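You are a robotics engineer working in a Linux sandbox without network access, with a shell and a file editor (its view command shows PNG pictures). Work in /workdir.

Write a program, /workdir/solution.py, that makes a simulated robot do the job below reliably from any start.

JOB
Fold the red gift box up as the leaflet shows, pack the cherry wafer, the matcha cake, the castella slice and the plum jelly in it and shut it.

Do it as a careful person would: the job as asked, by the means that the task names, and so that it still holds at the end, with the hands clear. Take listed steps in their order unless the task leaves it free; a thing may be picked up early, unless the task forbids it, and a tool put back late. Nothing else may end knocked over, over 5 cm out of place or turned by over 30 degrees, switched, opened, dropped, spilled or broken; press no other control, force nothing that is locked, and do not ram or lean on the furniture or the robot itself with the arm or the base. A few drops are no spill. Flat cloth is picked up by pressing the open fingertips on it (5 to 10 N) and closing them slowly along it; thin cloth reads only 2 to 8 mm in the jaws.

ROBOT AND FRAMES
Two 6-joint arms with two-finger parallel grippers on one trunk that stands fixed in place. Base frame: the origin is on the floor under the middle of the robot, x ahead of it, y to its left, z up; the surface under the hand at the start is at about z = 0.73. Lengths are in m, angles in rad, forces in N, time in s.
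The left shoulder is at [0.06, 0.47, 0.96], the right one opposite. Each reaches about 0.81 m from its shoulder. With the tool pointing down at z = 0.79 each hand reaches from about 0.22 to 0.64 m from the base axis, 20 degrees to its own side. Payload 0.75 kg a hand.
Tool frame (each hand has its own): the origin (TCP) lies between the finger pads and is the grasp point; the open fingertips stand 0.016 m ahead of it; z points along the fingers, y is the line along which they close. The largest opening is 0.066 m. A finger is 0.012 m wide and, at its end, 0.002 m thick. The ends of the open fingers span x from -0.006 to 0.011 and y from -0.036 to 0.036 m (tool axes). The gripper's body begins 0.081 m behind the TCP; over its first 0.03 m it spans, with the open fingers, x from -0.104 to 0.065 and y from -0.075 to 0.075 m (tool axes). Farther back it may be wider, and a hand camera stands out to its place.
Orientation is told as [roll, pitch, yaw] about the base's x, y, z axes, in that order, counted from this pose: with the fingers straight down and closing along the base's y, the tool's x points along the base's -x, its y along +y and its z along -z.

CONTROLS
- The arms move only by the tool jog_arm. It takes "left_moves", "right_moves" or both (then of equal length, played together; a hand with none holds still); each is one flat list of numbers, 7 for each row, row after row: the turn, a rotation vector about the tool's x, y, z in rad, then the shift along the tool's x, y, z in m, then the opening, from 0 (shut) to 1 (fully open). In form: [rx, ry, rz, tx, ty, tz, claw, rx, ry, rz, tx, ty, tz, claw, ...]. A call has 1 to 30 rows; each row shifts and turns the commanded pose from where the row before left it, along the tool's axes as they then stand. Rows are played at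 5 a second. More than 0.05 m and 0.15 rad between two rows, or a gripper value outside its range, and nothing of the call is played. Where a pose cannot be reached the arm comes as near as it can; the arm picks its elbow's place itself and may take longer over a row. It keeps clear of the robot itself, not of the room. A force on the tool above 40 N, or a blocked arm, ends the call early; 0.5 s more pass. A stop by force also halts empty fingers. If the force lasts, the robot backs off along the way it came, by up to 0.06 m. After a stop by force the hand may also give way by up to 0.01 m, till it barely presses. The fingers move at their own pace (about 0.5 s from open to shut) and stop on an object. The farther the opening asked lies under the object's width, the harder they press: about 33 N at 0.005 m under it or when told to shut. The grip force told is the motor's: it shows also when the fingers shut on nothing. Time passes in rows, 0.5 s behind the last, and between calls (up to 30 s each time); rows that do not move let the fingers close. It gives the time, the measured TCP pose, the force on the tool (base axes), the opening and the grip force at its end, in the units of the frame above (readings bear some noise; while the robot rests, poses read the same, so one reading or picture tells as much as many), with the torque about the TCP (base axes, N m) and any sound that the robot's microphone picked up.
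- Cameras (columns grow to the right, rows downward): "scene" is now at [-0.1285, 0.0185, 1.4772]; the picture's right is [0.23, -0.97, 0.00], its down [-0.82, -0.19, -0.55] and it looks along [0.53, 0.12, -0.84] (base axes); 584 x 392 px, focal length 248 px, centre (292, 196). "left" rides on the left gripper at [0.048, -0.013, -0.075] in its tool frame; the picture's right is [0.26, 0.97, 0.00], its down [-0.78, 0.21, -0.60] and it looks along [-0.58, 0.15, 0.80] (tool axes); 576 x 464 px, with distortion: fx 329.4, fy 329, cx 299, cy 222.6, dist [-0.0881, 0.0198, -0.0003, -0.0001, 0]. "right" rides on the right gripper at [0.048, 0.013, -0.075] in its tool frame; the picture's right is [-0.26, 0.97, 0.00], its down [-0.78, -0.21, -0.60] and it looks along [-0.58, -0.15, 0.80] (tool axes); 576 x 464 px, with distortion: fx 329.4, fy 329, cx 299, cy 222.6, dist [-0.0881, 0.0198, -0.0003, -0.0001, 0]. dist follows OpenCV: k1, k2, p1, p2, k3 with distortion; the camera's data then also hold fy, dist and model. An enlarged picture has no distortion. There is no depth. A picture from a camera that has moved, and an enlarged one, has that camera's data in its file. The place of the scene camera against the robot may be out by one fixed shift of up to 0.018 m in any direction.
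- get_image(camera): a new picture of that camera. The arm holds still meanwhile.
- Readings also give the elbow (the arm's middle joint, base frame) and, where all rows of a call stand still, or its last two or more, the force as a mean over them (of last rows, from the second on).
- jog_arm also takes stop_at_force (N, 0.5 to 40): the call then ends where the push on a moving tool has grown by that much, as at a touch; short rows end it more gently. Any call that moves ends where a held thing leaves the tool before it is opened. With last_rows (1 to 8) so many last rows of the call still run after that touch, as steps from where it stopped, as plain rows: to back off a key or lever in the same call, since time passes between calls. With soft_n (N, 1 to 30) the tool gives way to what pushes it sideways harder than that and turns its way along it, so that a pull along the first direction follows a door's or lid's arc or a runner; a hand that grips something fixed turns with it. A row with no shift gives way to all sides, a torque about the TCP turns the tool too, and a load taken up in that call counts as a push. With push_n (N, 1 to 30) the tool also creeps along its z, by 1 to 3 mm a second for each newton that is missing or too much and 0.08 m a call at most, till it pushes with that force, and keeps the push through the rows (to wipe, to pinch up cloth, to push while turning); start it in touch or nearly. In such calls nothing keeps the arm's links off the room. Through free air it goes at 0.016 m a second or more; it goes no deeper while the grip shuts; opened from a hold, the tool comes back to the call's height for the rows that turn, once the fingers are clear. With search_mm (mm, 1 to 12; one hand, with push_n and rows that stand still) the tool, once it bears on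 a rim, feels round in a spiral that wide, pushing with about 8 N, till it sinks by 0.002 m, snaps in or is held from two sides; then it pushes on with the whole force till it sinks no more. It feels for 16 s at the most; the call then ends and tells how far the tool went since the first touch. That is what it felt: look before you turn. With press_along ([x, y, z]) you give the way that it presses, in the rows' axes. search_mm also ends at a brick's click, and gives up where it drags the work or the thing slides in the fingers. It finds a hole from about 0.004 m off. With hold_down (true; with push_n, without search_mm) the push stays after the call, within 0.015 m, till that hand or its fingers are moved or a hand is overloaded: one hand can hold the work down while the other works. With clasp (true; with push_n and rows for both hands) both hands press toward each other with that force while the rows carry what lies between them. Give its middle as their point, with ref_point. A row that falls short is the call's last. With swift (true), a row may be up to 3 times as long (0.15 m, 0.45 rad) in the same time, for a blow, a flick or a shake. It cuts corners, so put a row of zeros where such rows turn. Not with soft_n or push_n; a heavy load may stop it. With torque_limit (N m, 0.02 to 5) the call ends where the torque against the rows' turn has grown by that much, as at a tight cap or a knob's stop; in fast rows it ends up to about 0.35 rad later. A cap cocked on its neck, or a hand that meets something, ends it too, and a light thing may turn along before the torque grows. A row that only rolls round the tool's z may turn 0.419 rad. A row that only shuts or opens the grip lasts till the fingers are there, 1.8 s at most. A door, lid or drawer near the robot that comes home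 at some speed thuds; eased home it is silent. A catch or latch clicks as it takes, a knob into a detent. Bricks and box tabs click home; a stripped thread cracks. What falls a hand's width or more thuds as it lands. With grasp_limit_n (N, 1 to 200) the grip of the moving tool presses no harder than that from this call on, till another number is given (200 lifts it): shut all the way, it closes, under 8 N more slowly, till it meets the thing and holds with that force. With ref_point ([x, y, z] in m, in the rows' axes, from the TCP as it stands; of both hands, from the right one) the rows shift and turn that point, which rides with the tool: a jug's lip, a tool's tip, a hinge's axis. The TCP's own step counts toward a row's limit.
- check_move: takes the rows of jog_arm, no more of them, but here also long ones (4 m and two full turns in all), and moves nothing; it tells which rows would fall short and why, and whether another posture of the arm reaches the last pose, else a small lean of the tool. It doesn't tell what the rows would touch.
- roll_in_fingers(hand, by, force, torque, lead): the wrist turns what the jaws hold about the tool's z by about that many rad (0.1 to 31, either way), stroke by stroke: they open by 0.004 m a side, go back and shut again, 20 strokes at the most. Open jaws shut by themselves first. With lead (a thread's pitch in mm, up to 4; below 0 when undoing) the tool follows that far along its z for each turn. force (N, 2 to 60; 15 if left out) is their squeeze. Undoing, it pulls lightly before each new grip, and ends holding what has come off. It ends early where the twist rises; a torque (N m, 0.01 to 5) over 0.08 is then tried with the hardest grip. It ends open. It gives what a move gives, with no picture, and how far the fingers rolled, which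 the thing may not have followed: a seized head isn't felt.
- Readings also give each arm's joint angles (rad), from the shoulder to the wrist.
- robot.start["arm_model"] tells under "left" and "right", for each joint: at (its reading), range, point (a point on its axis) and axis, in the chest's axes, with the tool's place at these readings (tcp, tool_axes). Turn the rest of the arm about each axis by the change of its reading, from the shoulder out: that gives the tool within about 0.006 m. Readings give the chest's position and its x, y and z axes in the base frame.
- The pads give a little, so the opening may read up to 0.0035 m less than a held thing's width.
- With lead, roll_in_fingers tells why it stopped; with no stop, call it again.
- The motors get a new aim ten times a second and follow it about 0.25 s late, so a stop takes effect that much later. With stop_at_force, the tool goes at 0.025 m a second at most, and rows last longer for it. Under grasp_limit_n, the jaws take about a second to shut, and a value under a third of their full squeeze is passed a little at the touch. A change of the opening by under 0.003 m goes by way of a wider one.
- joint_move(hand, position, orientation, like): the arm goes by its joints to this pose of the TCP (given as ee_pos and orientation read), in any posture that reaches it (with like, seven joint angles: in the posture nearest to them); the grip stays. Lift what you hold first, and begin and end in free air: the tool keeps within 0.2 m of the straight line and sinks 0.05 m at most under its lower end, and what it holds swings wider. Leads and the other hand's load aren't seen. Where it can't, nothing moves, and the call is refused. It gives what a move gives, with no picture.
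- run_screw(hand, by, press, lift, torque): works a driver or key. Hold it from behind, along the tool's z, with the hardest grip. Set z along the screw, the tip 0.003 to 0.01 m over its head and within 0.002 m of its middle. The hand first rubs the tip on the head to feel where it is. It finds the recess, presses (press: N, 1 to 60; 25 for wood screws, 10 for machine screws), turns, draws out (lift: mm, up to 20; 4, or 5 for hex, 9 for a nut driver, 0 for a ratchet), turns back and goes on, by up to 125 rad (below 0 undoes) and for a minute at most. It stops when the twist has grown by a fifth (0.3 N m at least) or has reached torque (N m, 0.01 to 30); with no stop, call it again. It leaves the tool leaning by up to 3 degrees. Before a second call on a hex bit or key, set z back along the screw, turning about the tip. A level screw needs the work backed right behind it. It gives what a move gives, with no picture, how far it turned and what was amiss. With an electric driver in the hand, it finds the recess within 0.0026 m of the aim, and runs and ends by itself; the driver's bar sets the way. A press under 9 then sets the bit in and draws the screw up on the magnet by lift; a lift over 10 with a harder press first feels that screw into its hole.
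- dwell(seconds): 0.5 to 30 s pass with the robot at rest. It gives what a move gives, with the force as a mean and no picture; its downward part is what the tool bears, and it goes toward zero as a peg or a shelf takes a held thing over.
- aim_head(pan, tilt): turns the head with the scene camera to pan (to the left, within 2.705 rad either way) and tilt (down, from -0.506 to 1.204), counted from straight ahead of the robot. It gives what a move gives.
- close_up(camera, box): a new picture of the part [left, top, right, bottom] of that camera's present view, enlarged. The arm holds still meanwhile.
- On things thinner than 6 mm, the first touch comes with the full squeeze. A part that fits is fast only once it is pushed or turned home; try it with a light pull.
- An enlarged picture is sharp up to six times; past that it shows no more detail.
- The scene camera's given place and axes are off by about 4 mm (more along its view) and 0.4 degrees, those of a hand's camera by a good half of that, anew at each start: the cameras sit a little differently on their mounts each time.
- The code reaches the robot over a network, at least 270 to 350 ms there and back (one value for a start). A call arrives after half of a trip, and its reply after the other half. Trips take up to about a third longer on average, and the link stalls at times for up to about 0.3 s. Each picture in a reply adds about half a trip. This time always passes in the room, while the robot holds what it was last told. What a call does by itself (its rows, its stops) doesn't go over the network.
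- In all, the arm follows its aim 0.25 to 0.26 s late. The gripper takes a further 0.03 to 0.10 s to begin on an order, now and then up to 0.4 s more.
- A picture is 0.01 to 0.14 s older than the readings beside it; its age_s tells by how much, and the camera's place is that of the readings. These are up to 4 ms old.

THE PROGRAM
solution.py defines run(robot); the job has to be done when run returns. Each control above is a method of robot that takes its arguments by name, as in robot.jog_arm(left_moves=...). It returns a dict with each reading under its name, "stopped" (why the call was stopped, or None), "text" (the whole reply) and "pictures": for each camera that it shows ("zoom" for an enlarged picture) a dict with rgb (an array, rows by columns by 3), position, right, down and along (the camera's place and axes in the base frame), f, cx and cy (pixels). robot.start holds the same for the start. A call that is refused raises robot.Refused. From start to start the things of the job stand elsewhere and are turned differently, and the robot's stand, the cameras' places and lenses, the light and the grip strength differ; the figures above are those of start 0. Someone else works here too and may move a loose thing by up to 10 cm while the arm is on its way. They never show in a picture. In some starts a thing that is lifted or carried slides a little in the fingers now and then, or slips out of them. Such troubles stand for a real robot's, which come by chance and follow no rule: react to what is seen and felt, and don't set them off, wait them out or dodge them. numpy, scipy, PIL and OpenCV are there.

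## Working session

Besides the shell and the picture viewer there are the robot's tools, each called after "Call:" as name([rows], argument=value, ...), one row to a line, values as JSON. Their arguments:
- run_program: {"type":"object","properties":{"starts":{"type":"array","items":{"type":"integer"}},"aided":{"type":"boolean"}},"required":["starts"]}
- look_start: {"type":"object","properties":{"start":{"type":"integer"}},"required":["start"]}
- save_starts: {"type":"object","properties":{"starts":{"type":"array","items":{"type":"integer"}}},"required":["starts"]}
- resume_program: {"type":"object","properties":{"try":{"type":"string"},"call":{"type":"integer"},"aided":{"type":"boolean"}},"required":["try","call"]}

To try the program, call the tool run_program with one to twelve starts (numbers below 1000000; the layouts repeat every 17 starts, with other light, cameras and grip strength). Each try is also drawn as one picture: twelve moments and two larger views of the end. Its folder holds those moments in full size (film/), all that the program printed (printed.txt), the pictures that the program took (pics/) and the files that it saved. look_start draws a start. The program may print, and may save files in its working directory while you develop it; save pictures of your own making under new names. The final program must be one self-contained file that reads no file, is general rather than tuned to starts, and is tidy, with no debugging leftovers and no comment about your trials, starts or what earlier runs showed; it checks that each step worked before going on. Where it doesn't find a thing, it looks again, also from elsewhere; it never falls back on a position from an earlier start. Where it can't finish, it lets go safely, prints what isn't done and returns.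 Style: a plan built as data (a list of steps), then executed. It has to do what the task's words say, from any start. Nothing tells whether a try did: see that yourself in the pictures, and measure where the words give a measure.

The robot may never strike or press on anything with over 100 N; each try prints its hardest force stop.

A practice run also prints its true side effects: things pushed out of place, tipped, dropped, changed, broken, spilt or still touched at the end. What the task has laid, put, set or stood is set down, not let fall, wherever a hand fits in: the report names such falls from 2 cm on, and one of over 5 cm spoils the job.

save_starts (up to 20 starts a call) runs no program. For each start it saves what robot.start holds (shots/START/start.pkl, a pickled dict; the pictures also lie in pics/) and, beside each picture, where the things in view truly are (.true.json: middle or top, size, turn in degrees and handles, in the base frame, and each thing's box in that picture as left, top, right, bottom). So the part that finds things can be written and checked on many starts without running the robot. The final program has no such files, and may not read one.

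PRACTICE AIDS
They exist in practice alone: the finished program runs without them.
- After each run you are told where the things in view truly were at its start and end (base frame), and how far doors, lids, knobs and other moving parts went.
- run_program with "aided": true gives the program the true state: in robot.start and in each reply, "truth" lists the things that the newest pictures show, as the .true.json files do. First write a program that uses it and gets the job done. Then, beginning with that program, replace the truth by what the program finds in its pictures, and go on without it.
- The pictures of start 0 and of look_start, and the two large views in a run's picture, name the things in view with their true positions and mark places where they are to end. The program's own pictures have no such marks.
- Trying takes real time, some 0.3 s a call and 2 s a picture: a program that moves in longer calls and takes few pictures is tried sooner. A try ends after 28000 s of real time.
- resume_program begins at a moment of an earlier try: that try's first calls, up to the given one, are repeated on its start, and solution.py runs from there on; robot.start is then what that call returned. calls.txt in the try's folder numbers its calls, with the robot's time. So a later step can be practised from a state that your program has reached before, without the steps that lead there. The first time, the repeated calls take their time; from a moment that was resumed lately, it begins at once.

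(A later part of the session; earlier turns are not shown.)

```bash
cd /workdir; cp -r src /tmp/src_083; wc -l src/*; cat src/g_ways.py src/h_plan.py
```

```text
      0 src/__pycache__
     96 src/a_geometry.py
    368 src/b_arm.py
    302 src/c_vision.py
     92 src/d_calibrate.py
    125 src/e_robot.py
     95 src/f_box.py
    157 src/f_sight.py
    185 src/g_ways.py
    137 src/h_plan.py
    170 src/i_work.py
    349 src/j_steps.py
    249 src/k_pack.py
     99 src/l_run.py
   2424 total
from f_sight import *  # DEV
# ------------------------------------------------- the ways of the fingers

WIDTH = {"side": 48.3, "wing": 40.3, "flap": 40.7, "wall": 46.7}     # mm, from a panel's crease to its free edge
STEM = 54.8                                                         # mm by which the inner wall lengthens the front
SPAN = 183.2                                                        # mm between the sides' creases
DEPTH = 18                                                          # mm of a panel that the jaws take
FORK = 62                                                           # mm between the fingers astride the lid's crease
SCOOP = 48                                                          # degrees at which the jaws take a lying panel


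class Crease:
    """A crease that lies on the table, as one hand works on it.

    Places are in mm: inward from the crease, along it from the spot worked at, and up from the table."""

    def __init__(self, box, name, hand, spot=0.0, along=1, lean=30):
        _, point, out, _ = PANELS[name]
        run = np.abs(vec(out[1], out[0], 0))
        self.name, self.hand, self.lean = name, hand, lean
        self.origin = box.point(*(vec(*point, 0) + spot * run))
        self.basis = box.basis @ np.stack([-vec(*out, 0), along * run, UP], 1)
        self.width = WIDTH[name.split()[-1]]
        self.stem = STEM if name == "front wall" else 0.0

    def axes(self, x, z):
        x, z = self.basis @ x, self.basis @ z
        return np.stack([x, np.cross(z, x), z], 1)

    def upright(self, angle):
        """Tool axes in the plane of the panel when it stands at this angle."""
        out, along = vec(-cosd(angle), 0, sind(angle)), vec(0, 1, 0)
        return self.axes(-along * cosd(self.lean) - out * sind(self.lean),
                         along * sind(self.lean) - out * cosd(self.lean))

    def way(self, inward, up, rot, gap=0.0, finger=0, along=0.0, push=0.0, down=0.0, speed=0.06, x=TIP[0]):
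        """A waypoint for the end of the outer finger (-1), the inner one (1) or their middle (0); gap in mm."""
        sense = finger * np.sign(rot[:, 1] @ self.basis[:, 0])
        return Way(self.origin + self.basis @ vec(inward, along, up) * MM, rot, gap * MM,
                   self.basis @ vec(push, 0, -down), speed, vec(x, sense * gap * MM / 2, TIP[2]))

    def heave(self, top, push=5.0):
        """The outer fingertip presses on a flat side's edge and swings the blank up about the other side's crease."""
        def way(out, up, angle=0.0, push=0.0, down=0.0, speed=0.03):
            x, radius = unit((0.12, -1, -0.05)), SPAN + self.width + out       # the corner that leads is the lower one
            rot = self.axes(x, unit(np.cross(x, vec(-cosd(10 - angle / 2), 0, -sind(10 - angle / 2)))))
            return self.way(SPAN - radius * cosd(angle), up + radius * sind(angle), rot, 66, -1,
                            push=push * cosd(angle), down=down + push * sind(angle), speed=speed, x=8.5 * MM)

        return [way(6, 40, speed=0.2), way(6, 8, speed=0.1), way(6, 0), way(6, 0, down=3), way(0, 0, push=push, down=3),
                way(0, 0, push=push, down=1.5), way(0, 0, push=push), way(0, 1, 3, push, -1)] + [
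                    way(0, 1, a, push, -1, 0.06) for a in np.linspace(10, top, 5)]

    def slip_under(self, angle=0.0, depth=9.0, low=8.0):
        """The open jaws come down before the edge of a panel that is off the table, and pass round it."""
        edge, rot = -self.stem - self.width * cosd(angle), self.upright(SCOOP)
        low += 5 * abs(rot[2, 0])               # the finger's lower corner is to clear the table
        return [self.way(edge - 20, 70, rot, 66, -1, speed=0.2), self.way(edge - 14, low + 5, rot, 66, -1, speed=0.1),
                self.way(edge + depth, low, rot, 66, -1, speed=0.04)]

    def scoop(self):
        """With the outer finger under its edge, the jaws shut on a flat panel and so bend it up."""
        under = self.slip_under()[-1]
        return [under, under.but(gap=0.016), self.holding(25, 0).but(rot=under.rot, speed=0.02),
                self.holding(SCOOP, 20).but(speed=0.03)]

    def lift(self, angle):
        """The outer finger carries the edge of a bent panel up along its arc, and the jaws shut on it."""
        return [self.way(11 * cosd(SCOOP) - self.width * cosd(a), self.width * sind(a) - 11 * sind(SCOOP),
                         self.upright(SCOOP), gap, -1, speed=0.04)
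                for a, gap in zip(np.linspace(angle + 5, SCOOP - 3, 4), (66, 50, 34, 18))
                ] + [self.holding(SCOOP).but(speed=0.03)]

    def holding(self, angle, stem=None, gap=0.0):
        """The jaws on the last panel, which stands at this angle; the panels before it at the angle `stem`."""
        stem, r = angle if stem is None else stem, self.width - DEPTH
        return self.way(-self.stem * cosd(stem) - r * cosd(angle), 1.5 + self.stem * sind(stem) + r * sind(angle),
                        self.upright(angle), gap, speed=0.08)

    def bend(self, start, end):
        return [self.holding(a) for a in np.linspace(start, end, int(abs(end - start) / 12) + 2)]

    def flatten(self, start, top):
        """The open jaws come down astride a standing panel, and the outer finger lays it over."""
        def way(a, off=0.0, up=0.0, load=0.0):
            tool, r = np.clip(a, 70, 100), self.width - 11
            edge = max(tool - a, 0) / 20        # until the panel leans inward, the finger bears on its edge
            a -= 6 * min(edge, 1)
            return self.way(-r * cosd(a) - 1.5 * sind(a) - off, 1.5 + r * sind(a) - 1.5 * cosd(a) + up,
                            self.upright(tool), 40, -1, push=load * sind(a), down=-load * cosd(a), speed=0.05)

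        return [way(start, 14, 30).but(speed=0.15), way(start, 14)] + [
            way(a, load=1.5) for a in np.linspace(start, top, int((top - start) / 12) + 2)]

    def angle_under(self, point, rot):
        """The angle of a panel on which the finger's end at this point presses."""
        inward, up = (self.basis.T @ (point - self.origin))[::2] / MM
        return np.degrees(np.arctan2(up - 3 - 5 * abs(rot[2, 0]), -inward))

    def roll(self, bent):
        """The inner finger rolls the inner wall over; towards the end the outer one backs the front wall.

        If the inner wall is bent already, the outer finger brings the front wall up instead."""
        def way(front, top, inner, lean, gap):
            a = np.cumsum((front, top, inner))
            inward = -cosd(a) @ (48.3, 6.5, 32) - 1.5 * sind(a[2])
            up = 1.5 + sind(a) @ (48.3, 6.5, 32) - 1.5 * cosd(a[2])
            return self.way(inward, up, self.upright(90 - lean), gap, 1, speed=0.04)

        def backing(inward, up, lean, gap, speed=0.03):
            return self.way(inward, up, self.upright(90 - lean), gap, -1, speed=speed)

        if bent:
            ways = [backing(-65, 70, 40, 66, 0.2), backing(-45, 25, 40, 66, 0.1)] + [
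                backing(*row) for row in ((-22, 27, 40, 66), (-4, 35, 35, 60), (-1.5, 34, 20, 52), (-1.5, 32, 8, 46))]
        else:
            ways = [backing(-85, 100, 45, 0, 0.2), backing(-75, 68, 45, 0, 0.1)] + [way(*row) for row in (
                (62, 0, 0, 45, 0), (76, 2, 2, 45, 0), (89, 8, 8, 45, 0), (90, 22, 18, 38, 20), (90, 40, 22, 28, 46),
                (90, 58, 24, 20, 52), (90, 72, 30, 12, 52), (90, 86, 32, 4, 46))]
        return ways + [backing(-1.5, 29, 0, 32), backing(-1.5, 29, 0, 24)]

    def work_down(self):
        """The jaws open and shut on their way down the doubled front wall."""
        return [self.way(-1.5, up, self.upright(90), gap, -1, speed=0.03)
                for gap, up in ((33, 27), (33, 21), (18, 21), (25, 20), (25, 13))]

    def squeeze(self):
        """The jaws, low on the doubled front wall, rock it while they shut, so that its tabs pass over the floor."""
        return [self.way(-1.5, 10, self.upright(96), 26, -1, speed=0.03)] + [
            self.way(4, 10, self.upright(a), speed=0.03) for a in (96, 96, 96, 93, 90, 87, 84, 84, 87, 90, 90, 90, 90)]

    def on_lid(self, wall, lid, far, tool, off=0.0, load=0.0):
        """The upper fingertip on the lid's outside, `far` mm from its crease, with both creases at these angles."""
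        a, off = wall + lid, off + 1.5
        return self.way(-47.8 * cosd(wall) - far * cosd(a) - off * sind(a),
                        1.5 + 47.8 * sind(wall) + far * sind(a) - off * cosd(a), self.upright(tool), FORK, 1,
                        push=load * sind(a), down=-load * cosd(a), speed=0.08)

    def by_flap(self, wall, lid, flap, pull=0.0):
        """The jaws on the flap, with the three creases at these angles; they pull along the lid to keep it straight."""
        a, lengths = np.cumsum((wall, lid, flap)), (47.8, 153.2, WIDTH["flap"] - DEPTH)
        return self.way(-cosd(a) @ lengths, 1.5 + sind(a) @ lengths, self.upright(a[2]),
                        push=-pull * cosd(a[1]), down=-pull * sind(a[1]), speed=0.07)

    def shut_lid(self, wall, lid):
        """The upper finger pushes the lid over; in the end the lower one backs the back wall."""
        rows = ((wall, lid, 66, 25, 30), (wall, lid, 66, 25, 0), (wall / 2 + 45, lid / 2 + 6, 63, 25, 0),
                (90, max(lid, 14), 60, 28, 0), (90, max(lid, 30), 58, 36, 0), (90, max(lid, 45), 56, 44, 0))
        return [self.on_lid(*row, 0.0 if row[4] else 1.5) for row in rows] + [self.astride(60)]

    def astride(self, lid, load=1.5):
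        """One fingertip on the lid and one behind the back wall."""
        behind = np.array([-2.0, 40.0])
        along, out = vec(-cosd(90 + lid), sind(90 + lid)), vec(-sind(90 + lid), -cosd(90 + lid))
        start = vec(0, 49.3) + 1.5 * out - behind
        far = -start @ along + np.sqrt(FORK ** 2 - (start @ out) ** 2)
        return self.on_lid(90, lid, far, np.degrees(np.arctan2(*(start + far * along))), 0, load)

    def on_flap(self, lid, flap, off=0.0, load=0.0):
        """Shut jaws, coming from the front, on the outside of the flap."""
        a, b = 90 + lid, 90 + lid + flap
        off += 3.0
        return self.way(-153.2 * cosd(a) - 27 * cosd(b) - off * sind(b),
                        49.3 + 153.2 * sind(a) + 27 * sind(b) - off * cosd(b),
                        self.upright(142), push=load * sind(b), down=-load * cosd(b), speed=0.04)


def ear_ways(box, name, facing, start, end):
    """The jaws, from above on an ear, turn it from one angle to another."""
    _, (u, v), _, _ = PANELS[name]
    return [box.bent({name: a}).pinch(name, (np.sign(u) * 121, v + np.sign(v) * 42), (-u, 0), facing)
            for a in np.linspace(start, end, int(abs(end - start) / 15) + 2)]


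def topping(box, u, across, back, facing, v):
    """Shut fingertips at the height of the walls, the hand leaning out across the box and back towards the lid."""
    z = -box.basis @ vec(np.sign(u) * np.tan(np.radians(across)), np.tan(np.radians(back)), 1)
    return [Way(box.point(u, v - back / 15, 54), axes(z, facing * box.basis[:, 0]), speed=0.03)]


def pressing(box, u, v, lean, heading):
    """Fingertips on the card, leaning towards a heading (degrees from the box's u axis)."""
    towards = box.basis @ vec(cosd(heading), sind(heading), 0)
    return [Way(box.point(u, v, 5), axes(towards * sind(lean) - UP * cosd(lean), np.cross(UP, towards)), 0.03,
                speed=0.03)]
from g_ways import *  # DEV
# --------------------------------------------------- choosing how and where

# The gripper as balls: middles in tool axes and radii (mm).
BALLS = np.array([(-2, 0, -10, 14), (-5, 0, -35, 24), (-5, 0, -65, 30), (0, -55, -96, 23), (0, 0, -96, 30),
                  (0, 55, -96, 23), (55, 0, -72, 24), (-76, 0, -115, 33), (0, 0, -140, 40), (0, 0, -200, 35)]) * MM
FOREARM = 0.045
SLAB = (0.178, 0.845)       # the robot's own top plate ends at this x and lies under this z
# Places that the box may be slid to: x, y and yaw.
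PLACES = np.array(list(product(np.arange(0.34, 0.49, 0.02), np.arange(-0.16, 0.11, 0.02),
                               np.radians(np.arange(-35, 21, 5)))))


def balls(tcp, rot):
    """Middles of the balls that make up the gripper."""
    return tcp[..., None, :] + BALLS[:, :3] @ np.swapaxes(rot, -1, -2)


def body(arm, tcp, rot):
    """Middles and radii of the balls that make up a gripper and its forearm along a path."""
    hand = balls(tcp, rot)
    wrist, elbow = hand[:, -1:], arm.elbow(arm.postures(tcp, rot)[0][0])[:, None]
    middles = np.concatenate([hand, wrist + vec(0.15, 0.3, 0.5, 0.75)[:, None] * (elbow - wrist)], 1)
    return middles.reshape(-1, 3), np.tile(np.r_[BALLS[:, 3], [FOREARM] * 4], len(tcp))


def crowding(first, second):
    """How near two bodies come (over 1 is doubtful)."""
    return excess((cdist(first[0], second[0]) - first[1][:, None] - second[1]).min(), 0.035, 0.015)


class Move:
    """A hand's part in a step: build(box, *option) gives its path for each of some options."""

    def __init__(self, hand, build, *choices):
        self.hand, self.build, self.options = hand, build, list(product(*choices))
        self.option = self.options[0]

    def path(self, box):
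        return self.build(box, *self.option)

    def trials(self, box):
        """The tool poses of each option, with those of coming and going."""
        paths = (self.build(box, *option) for option in self.options)
        return [poses([path[0].backed(), *path, path[-1].backed()]) for path in paths]


class Planner(Bench):
    """Picks, for the moves of a step, their options and the box's place so that the arms work at ease."""

    failures = 0            # how often the present step has failed
    tried = trying = ()     # the hands and options with which it has failed, and those in use now

    def strain(self, name, tcp, rot):
        """How ill paths of tool poses suit an arm, the robot's own body and the table (over 1 is doubtful)."""
        middles = balls(tcp, rot)
        slab = (np.maximum(middles[..., 0] - SLAB[0], middles[..., 2] - SLAB[1]) - BALLS[:, 3]).min((-1, -2))
        table = (middles[..., 2] - TABLE - BALLS[:, 3])[..., 3:].min((-1, -2))
        things = self.room.gap(middles, BALLS[:, 3]).min((-1, -2))
        return (self.hands[name].postures(tcp, rot)[1].min(0) + excess(slab, 0.015, 0.002)
                + excess(table, 0.015, 0.004) + excess(things, 0.012, 0.002))

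    def shifted(self, places):
        """Rotations and shifts that take the box from where it lies to each of some places."""
        side = self.box.side
        spins = turns(UP, side * (places[:, 2] - self.box.place[2]))
        return spins, places * (1, side, 0) + TABLE * UP - spins @ self.box.origin

    def rims(self, places):
        """Points along the card's edges with the box at each of some places."""
        spins, shifts = self.shifted(places)
        return self.box.rim(6) @ np.swapaxes(spins, 1, 2) + shifts[:, None]

    def cramp(self, places):
        """How ill the box fits on the table at each of some places (over 1 is doubtful)."""
        points, lid = self.rims(places), places[:, 0] - 0.2 * np.sin(places[:, 2])
        return (excess(self.room.gap(points).min(1), 0.02, 0.008) + excess(points[..., 0].min(1), 0.2, 0.19)
                + excess(np.minimum(places[:, 0], lid + 0.02) - self.room.front, 0.08, 0.06))

    def brushing(self, starts, ends):
        """How much the box brushes other things on its straight ways between places (over 1 is doubtful)."""
        near = [excess(self.room.gap(self.rims(starts + s * (ends - starts))).min(1), 0.016, 0.005)
                for s in np.linspace(0.05, 0.95, 10)]
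        return np.mean(near, 0) * np.linalg.norm((ends - starts) * (1, 1, 0.3), axis=1) / 0.02

    def way_to(self, place):
        """The place to slide the box to first, so that on its way to another it passes what stands on the table."""
        here = self.box.place[None]
        if self.brushing(here, place)[0] < 0.5:
            return place
        stops = np.vstack([place, PLACES[self.cramp(PLACES) < 1.5]])
        cost = sum(self.brushing(end, stops) + np.linalg.norm((stops - end) * (2, 2, 0.4), axis=1)
                   for end in (here, place))
        print('  via', np.round(cost[0], 1), np.round(cost.min(), 1), np.round(stops[cost.argmin()] * (1, 1, 57.3), 3))  # DEV
        return place if cost[0] < cost.min() + 0.4 else stops[cost.argmin()]

    def weigh(self, moves, places, extra):
        """The least cost of some moves, with the place of the box and the options that give it."""
        spins, shifts = self.shifted(places)
        paths = [[(tcp @ np.swapaxes(spins, 1, 2) + shifts[:, None], spins[:, None] @ rot)
                  for tcp, rot in move.trials(self.box)] for move in moves]
        picks = np.array(list(product(*(range(len(own)) for own in paths))))
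        total = extra + sum(np.array([self.strain(move.hand, *path) + 0.3 * self.tried.count((move.hand, option))
                                      for path, option in zip(own, move.options)])[pick]
                            for move, own, pick in zip(moves, paths, picks.T))
        best = (np.inf, None, None)
        for pick, place in zip(*np.unravel_index(np.argsort(total, None)[:1500], total.shape)):
            cost = total[pick, place]
            if cost >= best[0]:
                break
            if len(moves) > 1:
                cost += crowding(*(body(self.hands[move.hand], own[k][0][place], own[k][1][place])
                                   for move, own, k in zip(moves[:2], paths, picks[pick])))
            if cost < best[0]:
                best = (cost, places[place], [move.options[k] for move, k in zip(moves, picks[pick])])
        return best

    def choose(self, moves):
        """Give some moves their best options for the box where it lies; gives their cost."""
        cost, _, options = self.weigh(moves, self.box.place[None], 0.0)
        for move, option in zip(moves, options):
            move.option = option
        return cost

    def best_place(self, teams):
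        """A place for the box that suits one of some teams of moves better than the present one, if there is any."""
        here = min(map(self.choose, teams))
        fit = self.cramp(PLACES)
        places, fit = PLACES[fit < 1.5], fit[fit < 1.5]
        if here < 0.7 or not len(places):
            return None
        away = places - self.box.place
        fit += np.linalg.norm(away * (2, 2, 0.4), axis=1)
        fit += np.minimum(self.brushing(self.box.place, places) / 2, 0.5)
        cost, place, _ = min((self.weigh(team, places, fit) for team in teams), key=lambda best: best[0])
        print('  place', round(here, 1), '->', round(cost, 1), np.round(place * (1, 1, 57.3), 3))  # DEV
        return self.way_to(place) if cost < here - 0.5 else Nonewc: src/__pycache__: Is a directory
```

```bash
cd /workdir; cat src/i_work.py src/j_steps.py
```

```text
from h_plan import *  # DEV
# ---------------------------------------------------------------- handling

CLEAR = 0.86                # fingertips this high pass over the box and the trays
LEANS = (-30, -15, 0, 15, 30)
BOTH = (1, -1)
DRAG = 9.0                  # N with which the fingertips press on the blank to slide it
ROLLED = {"front wall": 90.0, "wall top": 89.0, "inner wall": 91.0, "near front ear": 90.0, "far front ear": 90.0}


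class Handler(Planner):
    """Finding, holding, pinching and sliding the box."""

    box = room = None
    misfit = 0.0            # how well the box's drawing suited the last picture of it
    locked = ()             # creases that the front wall holds fast

    def locate(self, scanned=()):
        """Find the box and what stands round it anew; the scanned creases may be at any angle."""
        self.rest(*HANDS)
        box, fits = self.box, []
        loose = [name for name in PANELS if name not in ("floor", *self.locked)]
        for _ in range(3):
            scene = self.picture("scene")
            if fits:
                box = Sight(scene).search(self.box, 40)
                scanned = [name for name in loose if name in scanned or abs(box.angles[name]) > 10]
            chain = [name for name in ("back wall", "lid") if name in scanned]
            reach = [box.bent(dict(zip(chain, angles))).rim() for angles in product((0, 90), repeat=len(chain))]
            sight = Sight(self.close_up(np.vstack([box.rim(), *reach]), 14))
            guesses = [sight.search(box, 12)] + ([sight.scan(box, chain)] if chain else [])
            if "front wall" in scanned and box.angles["wall top"] > 20:
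                guesses.append(sight.search(box.bent(ROLLED), 12))
            box = min((sight.fit(guess, loose, scanned) for guess in guesses), key=sight.cost)
            fits.append((sight.misfit(box), box))
            self.saw(sight, box, loose, scanned)  # DEV
            if fits[-1][0] < 0.015:
                break
        misfit, box = min(fits, key=lambda fit: fit[0])
        if misfit > 0.08:
            raise Trouble("the box is not to be seen")
        self.box, self.room = box, Room(scene, [box.outline(name) for name in PANELS])
        self.misfit = misfit

    def approach(self, name, path):
        """Swing a hand to above the start of a path; the first hand to come checks that the box is still there."""
        first, check = path[0], all(map(self.rests, HANDS))
        self.leave(name)
        self.hands.swing(name, [first.but(p=vec(*first.p[:2], max(first.p[2], CLEAR - 0.03)), force=np.zeros(3)),
                                *path])
        if check and Sight(self.close_up(self.box.rim())).misfit(self.box) > self.misfit + 0.03:
            raise Trouble("the box has been moved")

    def leave(self, name):
        """Take a hand up and out of the work."""
        way = self.hands[name].way
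        if way.p[2] < CLEAR - 0.035:
            free = way.but(force=np.zeros(3), speed=0.1)
            back = way.backed()
            self.hands.move({name: [free, back, back.but(p=vec(*back.p[:2], CLEAR - 0.03), speed=0.2)]})

    def rests(self, name):
        return np.linalg.norm(self.hands[name].way.p - self.rest_way(name).p) < 0.04

    def rest(self, *names):
        for name in names:
            if not self.rests(name):
                self.leave(name)
                self.hands.swing(name, [self.rest_way(name)])
            if self.hands[name].doubtful:
                self.hands.jump(name, self.rest_way(name))

    def retreat(self):
        """Let go and take both hands out of the work, whatever has happened."""
        for action, name in product((self.let_go, self.rest), HANDS):
            try:
                if self.hands[name].adrift:
                    self.hands.jump(name, self.hands[name].way.but(0.05 * UP))
                if not self.rests(name):
                    action(name)
            except (Trouble, self.robot.Refused):
                if action == self.rest:
                    self.hands.jump(name, self.rest_way(name))

    def holder(self, name, us, vs):
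        """The move that holds the card down at one of some points."""
        headings = (-60, -30, 0) if name == self.box.lid_hand else (0, 30, 60)
        return Move(name, pressing, us, vs, (8, 22, 36), headings)

    def press(self, move, force):
        way = move.path(self.box)[0]
        self.approach(move.hand, [way])
        self.hands.move({move.hand: [way.but(0.01 * UP, speed=0.2), way, way.but(force=-force * UP)]})

    def holds(self, name, askew=0.7 * MM):
        """Whether the jaws are shut on the card, no more than so much apart; if they sit askew they grip deeper."""
        arm = self.hands[name]
        for _ in range(3):
            if arm.width < CARD + 0.7 * MM:
                break
            wide = arm.way.but(p=arm.way.p + arm.way.rot @ (TIP - arm.way.at), at=TIP, gap=0.018)
            deep = wide.but(3 * MM * wide.rot[:, 2])
            self.hands.move({name: [wide] * 2 + [deep] * 2 + [deep.but(gap=0.0)] * 2})
            print('  regrip', round(arm.width * 1e3, 1))  # DEV
        return MM < arm.width < CARD + askew

    def seize(self, move, gap=0.04):
        """Pinch the panel at the start of a move's path."""
        path = move.path(self.box)
        grip = path[0]
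        wide = grip.but(gap=gap)
        before = wide.backed()
        self.approach(move.hand, [before, *path])
        self.hands.move({move.hand: [before, wide, grip, grip]})
        if not self.holds(move.hand):
            raise Trouble("the %s hand did not get hold of the card" % move.hand)

    def let_go(self, name):
        way = self.hands[name].way
        self.hands.move({name: [way.but(gap=max(way.gap, 0.035))] * 2}, grasp_limit_n=200)
        self.leave(name)

    def slide(self, place):
        """Slide the box to a place by one of its standing sides."""
        def build(box, wall, spot, along, lean, hand):
            return [Crease(box.at(box.place + s * (place - box.place)), wall, hand, spot, along, lean)
                    .holding(box.angles[wall]) for s in np.linspace(0, 1, 6)]

        walls = [wall for wall in ("near side", "far side") if self.box.angles[wall] > 35]
        moves = [Move(name, build, walls, (-40, 0, 40), BOTH, LEANS, [name]) for name in HANDS]
        move = min(moves, key=lambda move: self.choose([move]))
        print('  slide', move.option, round(self.choose([move]), 1))  # DEV
        self.seize(move)
        path = move.path(self.box)
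        self.hands.move({move.hand: path + path[-1:]})
        self.box = self.box.at(place)
        self.let_go(move.hand)

    def drag(self, place):
        """Slide the flat blank to a place with both hands pressing on it."""
        start = self.box.place

        def build(box, u, v, lean, heading):
            return [pressing(box.at(start + s * (place - start)), u, v, lean, heading)[0].but(speed=0.06)
                    for s in np.linspace(0, 1, 5)]

        moves = [self.holder(self.box.front_hand, (-50, 0, 50), (-150, -100)),
                 self.holder(self.box.lid_hand, (-50, 0, 50), (150, 220))]
        for move in moves:
            move.build = build
        print('  drag', self.choose(moves), [m.option for m in moves])  # DEV
        for move in moves:
            self.press(move, DRAG)
        paths = {move.hand: move.path(self.box) for move in moves}
        self.hands.move({name: [way.but(force=DRAG * (0.35 * unit(path[-1].p - path[0].p + 1e-9) - UP)) for way in path]
                         + [path[-1].but(force=-DRAG * UP)] for name, path in paths.items()})
        self.box = self.box.at(place)

    def stage(self, *teams):
        """Bring the box to where one of some teams of moves has it easy; gives that team, with its options chosen."""
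        for _ in range(5):
            place = self.best_place(teams)
            if place is None:
                break
            (self.slide if self.box.angles["near side"] > 35 else self.drag)(place)
            self.locate()
        team = min(teams, key=self.choose)
        print('  staged', round(self.choose(team), 1), [(m.hand[0], *m.option) for m in team])  # DEV
        self.trying = tuple((move.hand, move.option) for move in team)
        return team
from i_work import *  # DEV
# ----------------------------------------------------------------- folding

SPRING = 0.585              # a crease comes back to this share of the farthest that it was bent
HOLD = 5.0                  # seconds for which a crease is held bent
RIDGE = -76                 # v of the doubled front wall's inner edge
# Tucking the flap in: the lid's angle, the flap's, and the push on the flap (N).
TUCK = ((68, 65, 1.5), (68, 78, 2.5), (68, 92, 3.0), (68, 104, 3.5), (74, 104, 3.5), (80, 104, 3.5))


class Folder(Handler):
    """The steps that fold the box."""

    curled = False          # whether the inner wall has been rolled over, so that it keeps a bend

    def wait(self, seconds):
        self.hands.take(self.robot.dwell(seconds=seconds))

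    def expect(self, angles):
        self.box = self.box.bent(angles)

    def tipper(self, name, pivot, angle, spots=(50,)):
        """The move that pinches a standing side and tips the box about a line across it."""
        def build(box, wall, spot, along, lean):
            grip = Crease(box, wall, name, spot, along, lean).holding(box.angles[wall])
            return [grip, box.tipped(grip, pivot, angle * (1 + 0.2 * min(self.failures, 2)))]

        walls = [wall for wall in ("near side", "far side") if self.box.angles[wall] > 35]
        return Move(name, build, walls, spots, BOTH, LEANS)

    def lifter(self, name, panel, spots, top):
        """The move that takes a panel whose edge is held off the table and bends it up."""
        def build(box, *option):
            crease = Crease(box, panel, name, *option)
            return crease.slip_under() + crease.scoop() + crease.bend(SCOOP, top)

        return Move(name, build, spots, BOTH, (-40, -20, 0, 20, 40))

    def scoop_up(self, panel, tipper, lifter):
        """One hand tips the box, the other takes the panel that this lifts off the table."""
        self.seize(tipper)
        crease = Crease(self.box, panel, lifter.hand, *lifter.option)
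        level, tipped = tipper.path(self.box)
        self.approach(lifter.hand, lifter.path(self.box))
        self.hands.move({tipper.hand: tipped})
        self.st('tipped', tipper.hand)  # DEV
        self.hands.move({lifter.hand: crease.slip_under()})
        self.hands.move({tipper.hand: level})
        self.hands.move({lifter.hand: crease.scoop()})
        self.st('scoop', lifter.hand)  # DEV
        if not self.holds(lifter.hand, 7 * MM):
            raise Trouble("the %s hand did not get under the %s" % (lifter.hand, panel))
        return crease

    def heave(self):
        """One hand holds the near side down while the other swings the blank up, so that the side keeps a bend."""
        front, lid, top = self.box.front_hand, self.box.lid_hand, 52

        def build(box, *option):
            return Crease(box, "far side", front, *option).heave(top)

        lifter = self.lifter(lid, "near side", (-40, 0, 40), 70)
        teams = [(Move(front, build, [spot], BOTH), Move(lid, pressing, [-116], [spot + 15], (8, 22), (-90, -120)),
                  lifter) for spot in (-50, -25, 0)]
        swing, hold, _ = self.stage(*teams)
        path = swing.path(self.box)
        self.press(hold, 15)
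        self.approach(front, path)
        still = self.hands[lid].way
        self.hands.move({front: path, lid: [still] * 4 + [still.but(force=still.force - path[6].force / 2)]})
        self.wait(HOLD)
        self.st('heaved', front)  # DEV
        free = path[8].but(force=np.zeros(3))
        self.hands.move({front: path[:7:-1] + [free, free.but(0.015 * self.box.basis[:, 0])],
                         lid: [self.hands[lid].way] * 5 + [still]})
        self.st('down', front)  # DEV
        self.hands.move({lid: still.but(0.015 * UP, force=np.zeros(3), speed=0.02)})
        self.rest(front)
        self.expect({"near side": 21.0})

    def stand_up(self, crease, top):
        """Bend a pinched panel to this angle and let it go where it will rest."""
        self.hands.move({crease.hand: crease.bend(SCOOP, top)})
        self.wait(HOLD)
        self.hands.move({crease.hand: crease.bend(top, SPRING * top)})
        self.let_go(crease.hand)
        self.expect({crease.name: SPRING * top})
        self.st('free', crease.hand)  # DEV

    def crease_hard(self, panel, top, teams):
        """One hand pins the card while the other lays a standing panel over to this angle and holds it there.

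        For each hand, teams gives the spots along the crease for it, and the points for the other hand."""
        def build(box, *option):
            return Crease(box, panel, *option).flatten(box.angles[panel], top)

        move, hold = self.stage(*((Move(hand, build, [hand], spots, BOTH, LEANS), self.holder(OTHER[hand], us, vs))
                                  for hand, (spots, us, vs) in teams.items()))
        self.press(hold, 12)
        path = move.path(self.box)
        self.approach(move.hand, path)
        self.hands.move({move.hand: path})
        crease, arm = Crease(self.box, panel, *move.option), self.hands[move.hand]
        for _ in range(6):
            self.wait(1.5)
            short = top - crease.angle_under(*arm.tip(arm.way.at))
            self.st('short %.1f' % short, move.hand)  # DEV
            if short < 2:
                break
            self.hands.move({move.hand: arm.way.but(force=arm.way.force - min(0.25 * short, 2.5) * UP)})
        self.wait(HOLD - 1.5)
        self.st('over', move.hand)  # DEV
        back = [way.but(force=np.zeros(3)) for way in build(self.box.bent({panel: SPRING * top}), *move.option)[::-1]]
        self.hands.move({move.hand: back})
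        self.expect({panel: SPRING * top})
        self.st('free', move.hand)  # DEV

    def crease_side(self, *sides):
        """Crease the one of these sides that leans out the most."""
        panel = min(sides, key=self.box.angles.get)
        away = -np.sign(PANELS[panel][1][0])
        self.crease_hard(panel, 155, {self.box.front_hand: ((-50, -25), (25 * away,), (45, 70)),
                                      self.box.lid_hand: ((25, 50), (25 * away,), (-45, -70))})
        self.expect({panel.replace("side", ear): -32.0 for ear in ("front ear", "back ear")})

    def fold_near_side(self):
        lifter, hold = self.stage((self.lifter(self.box.lid_hand, "near side", (0, 40), 70),
                                   self.holder(self.box.front_hand, (60, 116), (-10, 20))))
        crease = Crease(self.box, "near side", lifter.hand, *lifter.option)
        self.press(hold, 10)
        self.approach(lifter.hand, lifter.path(self.box))
        set_at = self.box.angles["near side"]
        self.hands.move({lifter.hand: crease.slip_under(set_at, 7, 5.5) + crease.lift(set_at)})
        self.st('scoop', lifter.hand)  # DEV
        if not self.holds(lifter.hand):
            raise Trouble("the %s hand did not get under the near side" % lifter.hand)
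        self.rest(hold.hand)
        self.stand_up(crease, 110)

    def fold_far_side(self):
        tipper = self.tipper(self.box.lid_hand, 134, 7)
        lifter = self.lifter(self.box.front_hand, "far side", (-55, -30), 90)
        self.stage((tipper, lifter))
        crease = self.scoop_up("far side", tipper, lifter)
        self.let_go(tipper.hand)
        self.rest(tipper.hand)
        self.stand_up(crease, 110)

    def fold_ear(self, panel):
        """One hand pins the card while the other turns an ear so far in that it will rest square to its side."""
        front, lid = self.box.front_hand, self.box.lid_hand
        top = (147 if "front" in panel else 158) + 2 * min(self.failures, 3)

        def build(box, facing):
            return ear_ways(box, panel, facing, box.angles[panel], top)

        fold, hold = self.stage((Move(front, build, BOTH), self.holder(lid, (0,), (170, 210))),
                                (Move(lid, build, BOTH), self.holder(front, (0,), (-160,))))
        hand = fold.hand
        self.press(hold, 10)
        self.seize(fold)
        self.hands.move({hand: fold.path(self.box)})
        self.wait(HOLD)
        self.st('fold', hand)  # DEV
        self.hands.move({hand: ear_ways(self.box, panel, *fold.option, top, SPRING * top)})
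        self.let_go(hand)
        self.expect({panel: SPRING * top})
        self.st('free', hand)  # DEV

    def raise_front(self):
        tipper = self.tipper(self.box.lid_hand, 82, 5)
        lifter = self.lifter(self.box.front_hand, "front wall", (-40, 0, 40), 92)
        self.stage((tipper, lifter))
        crease = self.scoop_up("front wall", tipper, lifter)
        self.hands.move({lifter.hand: crease.bend(SCOOP, 92)})
        self.wait(HOLD)
        self.st('front', lifter.hand)  # DEV
        self.hands.move({lifter.hand: crease.bend(92, 60)})
        self.let_go(lifter.hand)
        self.let_go(tipper.hand)
        self.expect({"front wall": SPRING * 90})

    def roll_front(self):
        """One hand rolls the inner wall over the ears; the other pins the floor, then presses the tabs home."""
        front, lid = self.box.front_hand, self.box.lid_hand

        def build(box, *option):
            return Crease(box, "front wall", front, *option).roll(self.curled)

        move, top = self.stage(*((Move(front, build, [25 * side], BOTH, LEANS),
                                  Move(lid, topping, [-65 * side], (10, 25, 40), (0, 15, 30), BOTH, [RIDGE]))
                                 for side in BOTH))
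        crease, path = Crease(self.box, "front wall", front, *move.option), move.path(self.box)
        hold = self.holder(lid, (0,), (50, 70))
        self.choose([Move(front, lambda box: path), hold])
        self.press(hold, 12)
        self.approach(front, path)
        self.hands.heard = ""
        self.hands.move({front: path})
        self.wait(2.0)
        self.st('rolled', front)  # DEV
        if self.hands[front].tip(path[-1].at)[0][2] > path[-1].p[2] + 0.022:
            raise Trouble("the inner wall has caught on the ears")
        self.curled = True
        self.expect({"front wall": SPRING * 90, "wall top": 45.0, "inner wall": 60.0})
        self.hands.move({front: crease.work_down()})
        for _ in range(4):
            self.hands.move({front: crease.squeeze()})
            self.st('squeezed', front)  # DEV
            if self.hands[front].width < 10.5 * MM:
                break
        else:
            raise Trouble("the inner wall did not close on the front wall")
        self.press(top, 12)
        for grip, force in ((6, 15), (3, 18), (2, 20), (2, 22)):
            self.bear_down(top, force)
            self.hands.move({front: [self.hands[front].way] * 5}, grasp_limit_n=grip)
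            self.st('pressed', front, lid)  # DEV
            if "click" in self.hands.heard:
                break
        self.hands.move({front: [crease.way(4, 12, crease.upright(90), 16)] * 3})
        self.wait(2.0)
        self.st('opened', front, lid)  # DEV
        self.bear_down(top, 0)
        self.rest(lid)
        self.let_go(front)

    def rolled(self):
        """Whether the front wall stands by itself; its tabs are to have clicked, if they can be brought to."""
        return self.box.angles["front wall"] > 78 and ("click" in self.hands.heard or self.failures > 1)

    def bear_down(self, top, force):
        """The fingertips on the front wall press with another force; if they slide off it, they are set on anew."""
        arm = self.hands[top.hand]
        self.hands.move({top.hand: arm.way.but(force=-force * UP)})
        tip = Way(*arm.tip())
        if tip.p[2] < arm.way.p[2] - 0.012:
            print('  slid off', np.round(self.box.basis.T @ (tip.p - arm.way.p) * 1e3))  # DEV
            side = np.sign((tip.p - arm.way.p) @ self.box.basis[:, 1])
            self.hands.move({top.hand: tip.but(0.008 * side * self.box.basis[:, 1], speed=0.04)})
            self.hands.move({top.hand: arm.way.but(p=vec(*arm.way.p[:2], CLEAR - 0.03), speed=0.1)})
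            top.option = (*top.option[:4], top.option[4] - 3 * side)
            if force:
                self.press(top, 12)

    def press_tabs(self):
        """The fingertips press on the doubled front wall, at other spots until its tabs have been heard to click."""
        self.expect(ROLLED)
        self.locked = tuple(ROLLED)
        top, = self.stage(*([Move(name, topping, (-50, 0, 50), (0, 20), (-15, 0, 15), BOTH, [RIDGE])]
                            for name in HANDS))
        for shift in (0, 3, -2, 5):
            top.option = (*top.option[:4], RIDGE + shift)
            self.press(top, 14)
            for force in (20, 26, 0):
                self.bear_down(top, force)
                self.wait(1.0)
                self.st('tabs', top.hand)  # DEV
            if "click" in self.hands.heard:
                return
        print("The tabs were not heard to click.")

    def fold_lid_panel(self, panel):
        """The box is tipped onto its front edge, so that a wing or the flap can be taken and stood up."""
        tipper = self.tipper(self.box.front_hand, -82, -5 if panel == "flap" else -7, (0, 40))
        lifter = self.lifter(self.box.lid_hand, panel, (-20, 0, 20), 100)
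        self.stage((tipper, lifter))
        crease = self.scoop_up(panel, tipper, lifter)
        self.let_go(tipper.hand)
        self.rest(tipper.hand)
        self.stand_up(crease, 95 if panel == "flap" else 110)

    def crease_wing(self, panel):
        u = PANELS[panel][1][0]
        self.crease_hard(panel, 165, {self.box.lid_hand: ((0, 20), (-0.5 * u, 0), (145,))})

    def raise_lid(self):
        """One hand holds the box down by a side; the other takes the flap and draws the lid and the back wall up."""
        front, lid, angles = self.box.front_hand, self.box.lid_hand, self.box.angles
        start = vec(angles["back wall"], angles["lid"]) * (angles["back wall"] + angles["lid"] > 12)
        flap = np.clip(angles["flap"], 47, 58)

        def build(box, *option):
            crease = Crease(box, "back wall", lid, *option)
            return [crease.by_flap(*bends, flap, 2.5 * (k > 0))
                    for k, bends in enumerate(np.linspace(start, (90, 8), 9))]

        hold, lifter = self.stage((self.tipper(front, -82, 0, (-30,)),
                                   Move(lid, build, (-30, 0, 30), BOTH, (-45, *LEANS, 45))))
        crease = Crease(self.box, "back wall", lid, *lifter.option)
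        self.seize(hold)
        self.hands.move({front: self.hands[front].way.but(force=-6 * UP)})
        self.seize(lifter, 0.032)
        self.st('flap', front, lid)  # DEV
        self.hands.move({lid: lifter.path(self.box)})
        self.wait(HOLD)
        self.st('held', front, lid)  # DEV
        self.hands.move({lid: [crease.by_flap(wall, 5, flap) for wall in (80, 68, 56, 44)]})
        self.expect({"back wall": 42.0, "lid": 4.0})
        self.let_go(lid)
        self.let_go(front)

    def press_lid(self):
        """The fingertips press a lid that is all but shut down by its front edge."""
        top, = self.stage(*([Move(name, topping, (-30, 30), (0, 20), (-15, 0, 15), BOTH, [-55])] for name in HANDS))
        way = top.path(self.box)[0]
        self.approach(top.hand, [way.but(0.07 * UP), way])
        self.hands.move({top.hand: [way, way.but(force=-(8 + self.failures) * UP), way]})

    def shut_lid(self):
        """One hand pushes the lid over; the other first backs the box, then folds the flap in."""
        front, lid, angles = self.box.front_hand, self.box.lid_hand, self.box.angles
        if angles["back wall"] + angles["lid"] > 150:
            return self.press_lid()

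        def pushing(box, *option):
            crease = Crease(box, "back wall", lid, 0, *option)
            return crease.shut_lid(angles["back wall"], angles["lid"]) + [crease.astride(a) for a in (70, 80, 90)]

        def tucking(box, *option):
            crease, flap = Crease(box, "back wall", front, 0, *option), angles["flap"]
            return [crease.way(168, 24, crease.upright(135)), crease.on_flap(50, flap, 12).but(speed=0.15),
                    crease.on_flap(56, flap), crease.on_flap(62, flap), crease.on_flap(68, flap, 0, 0.5)] + [
                        crease.on_flap(a, max(b, flap), 0, load) for a, b, load in TUCK]

        push, tuck = self.stage((Move(lid, pushing, BOTH, (-20, 0, 20)), Move(front, tucking, BOTH, (-20, 0, 20))))
        crease = Crease(self.box, "back wall", lid, 0, *push.option)
        path, (stop, *folds) = push.path(self.box), tuck.path(self.box)
        self.approach(front, [stop.backed(), stop, *folds])
        self.hands.move({front: [stop.backed(), stop]})
        self.approach(lid, path)
        self.hands.move({lid: path[:-3]})
        self.expect({"back wall": 55.0, "lid": 35.0})
        self.st('astride', lid)  # DEV
        out = stop.but(crease.basis @ vec(40, 0, 30) * MM)
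        self.hands.move({front: [out, out.but(0.1 * UP, speed=0.15), *folds[:4]]})
        self.st('flap', lid, front)  # DEV
        for (angle, _, _), way in zip(TUCK, folds[4:]):
            self.hands.move({lid: crease.astride(angle - 4), front: way})
            self.st('tuck', lid, front)  # DEV
        self.hands.move({lid: crease.astride(80, 3)})
        self.hands.move({front: folds[-1].but(crease.basis @ vec(25, 0, 12) * MM, force=np.zeros(3))})
        self.st('off', lid, front)  # DEV
        for angle, load in ((85, 4), (90, 6), (90, 10)):
            self.hands.move({lid: crease.astride(angle, load)})
        self.rest(front)
        self.st('down', lid)  # DEV
        self.hands.move({lid: crease.astride(90, 0).but(0.02 * UP, speed=0.02)})
        self.expect({"back wall": 90.0, "lid": 90.0, "flap": 88.0})
```

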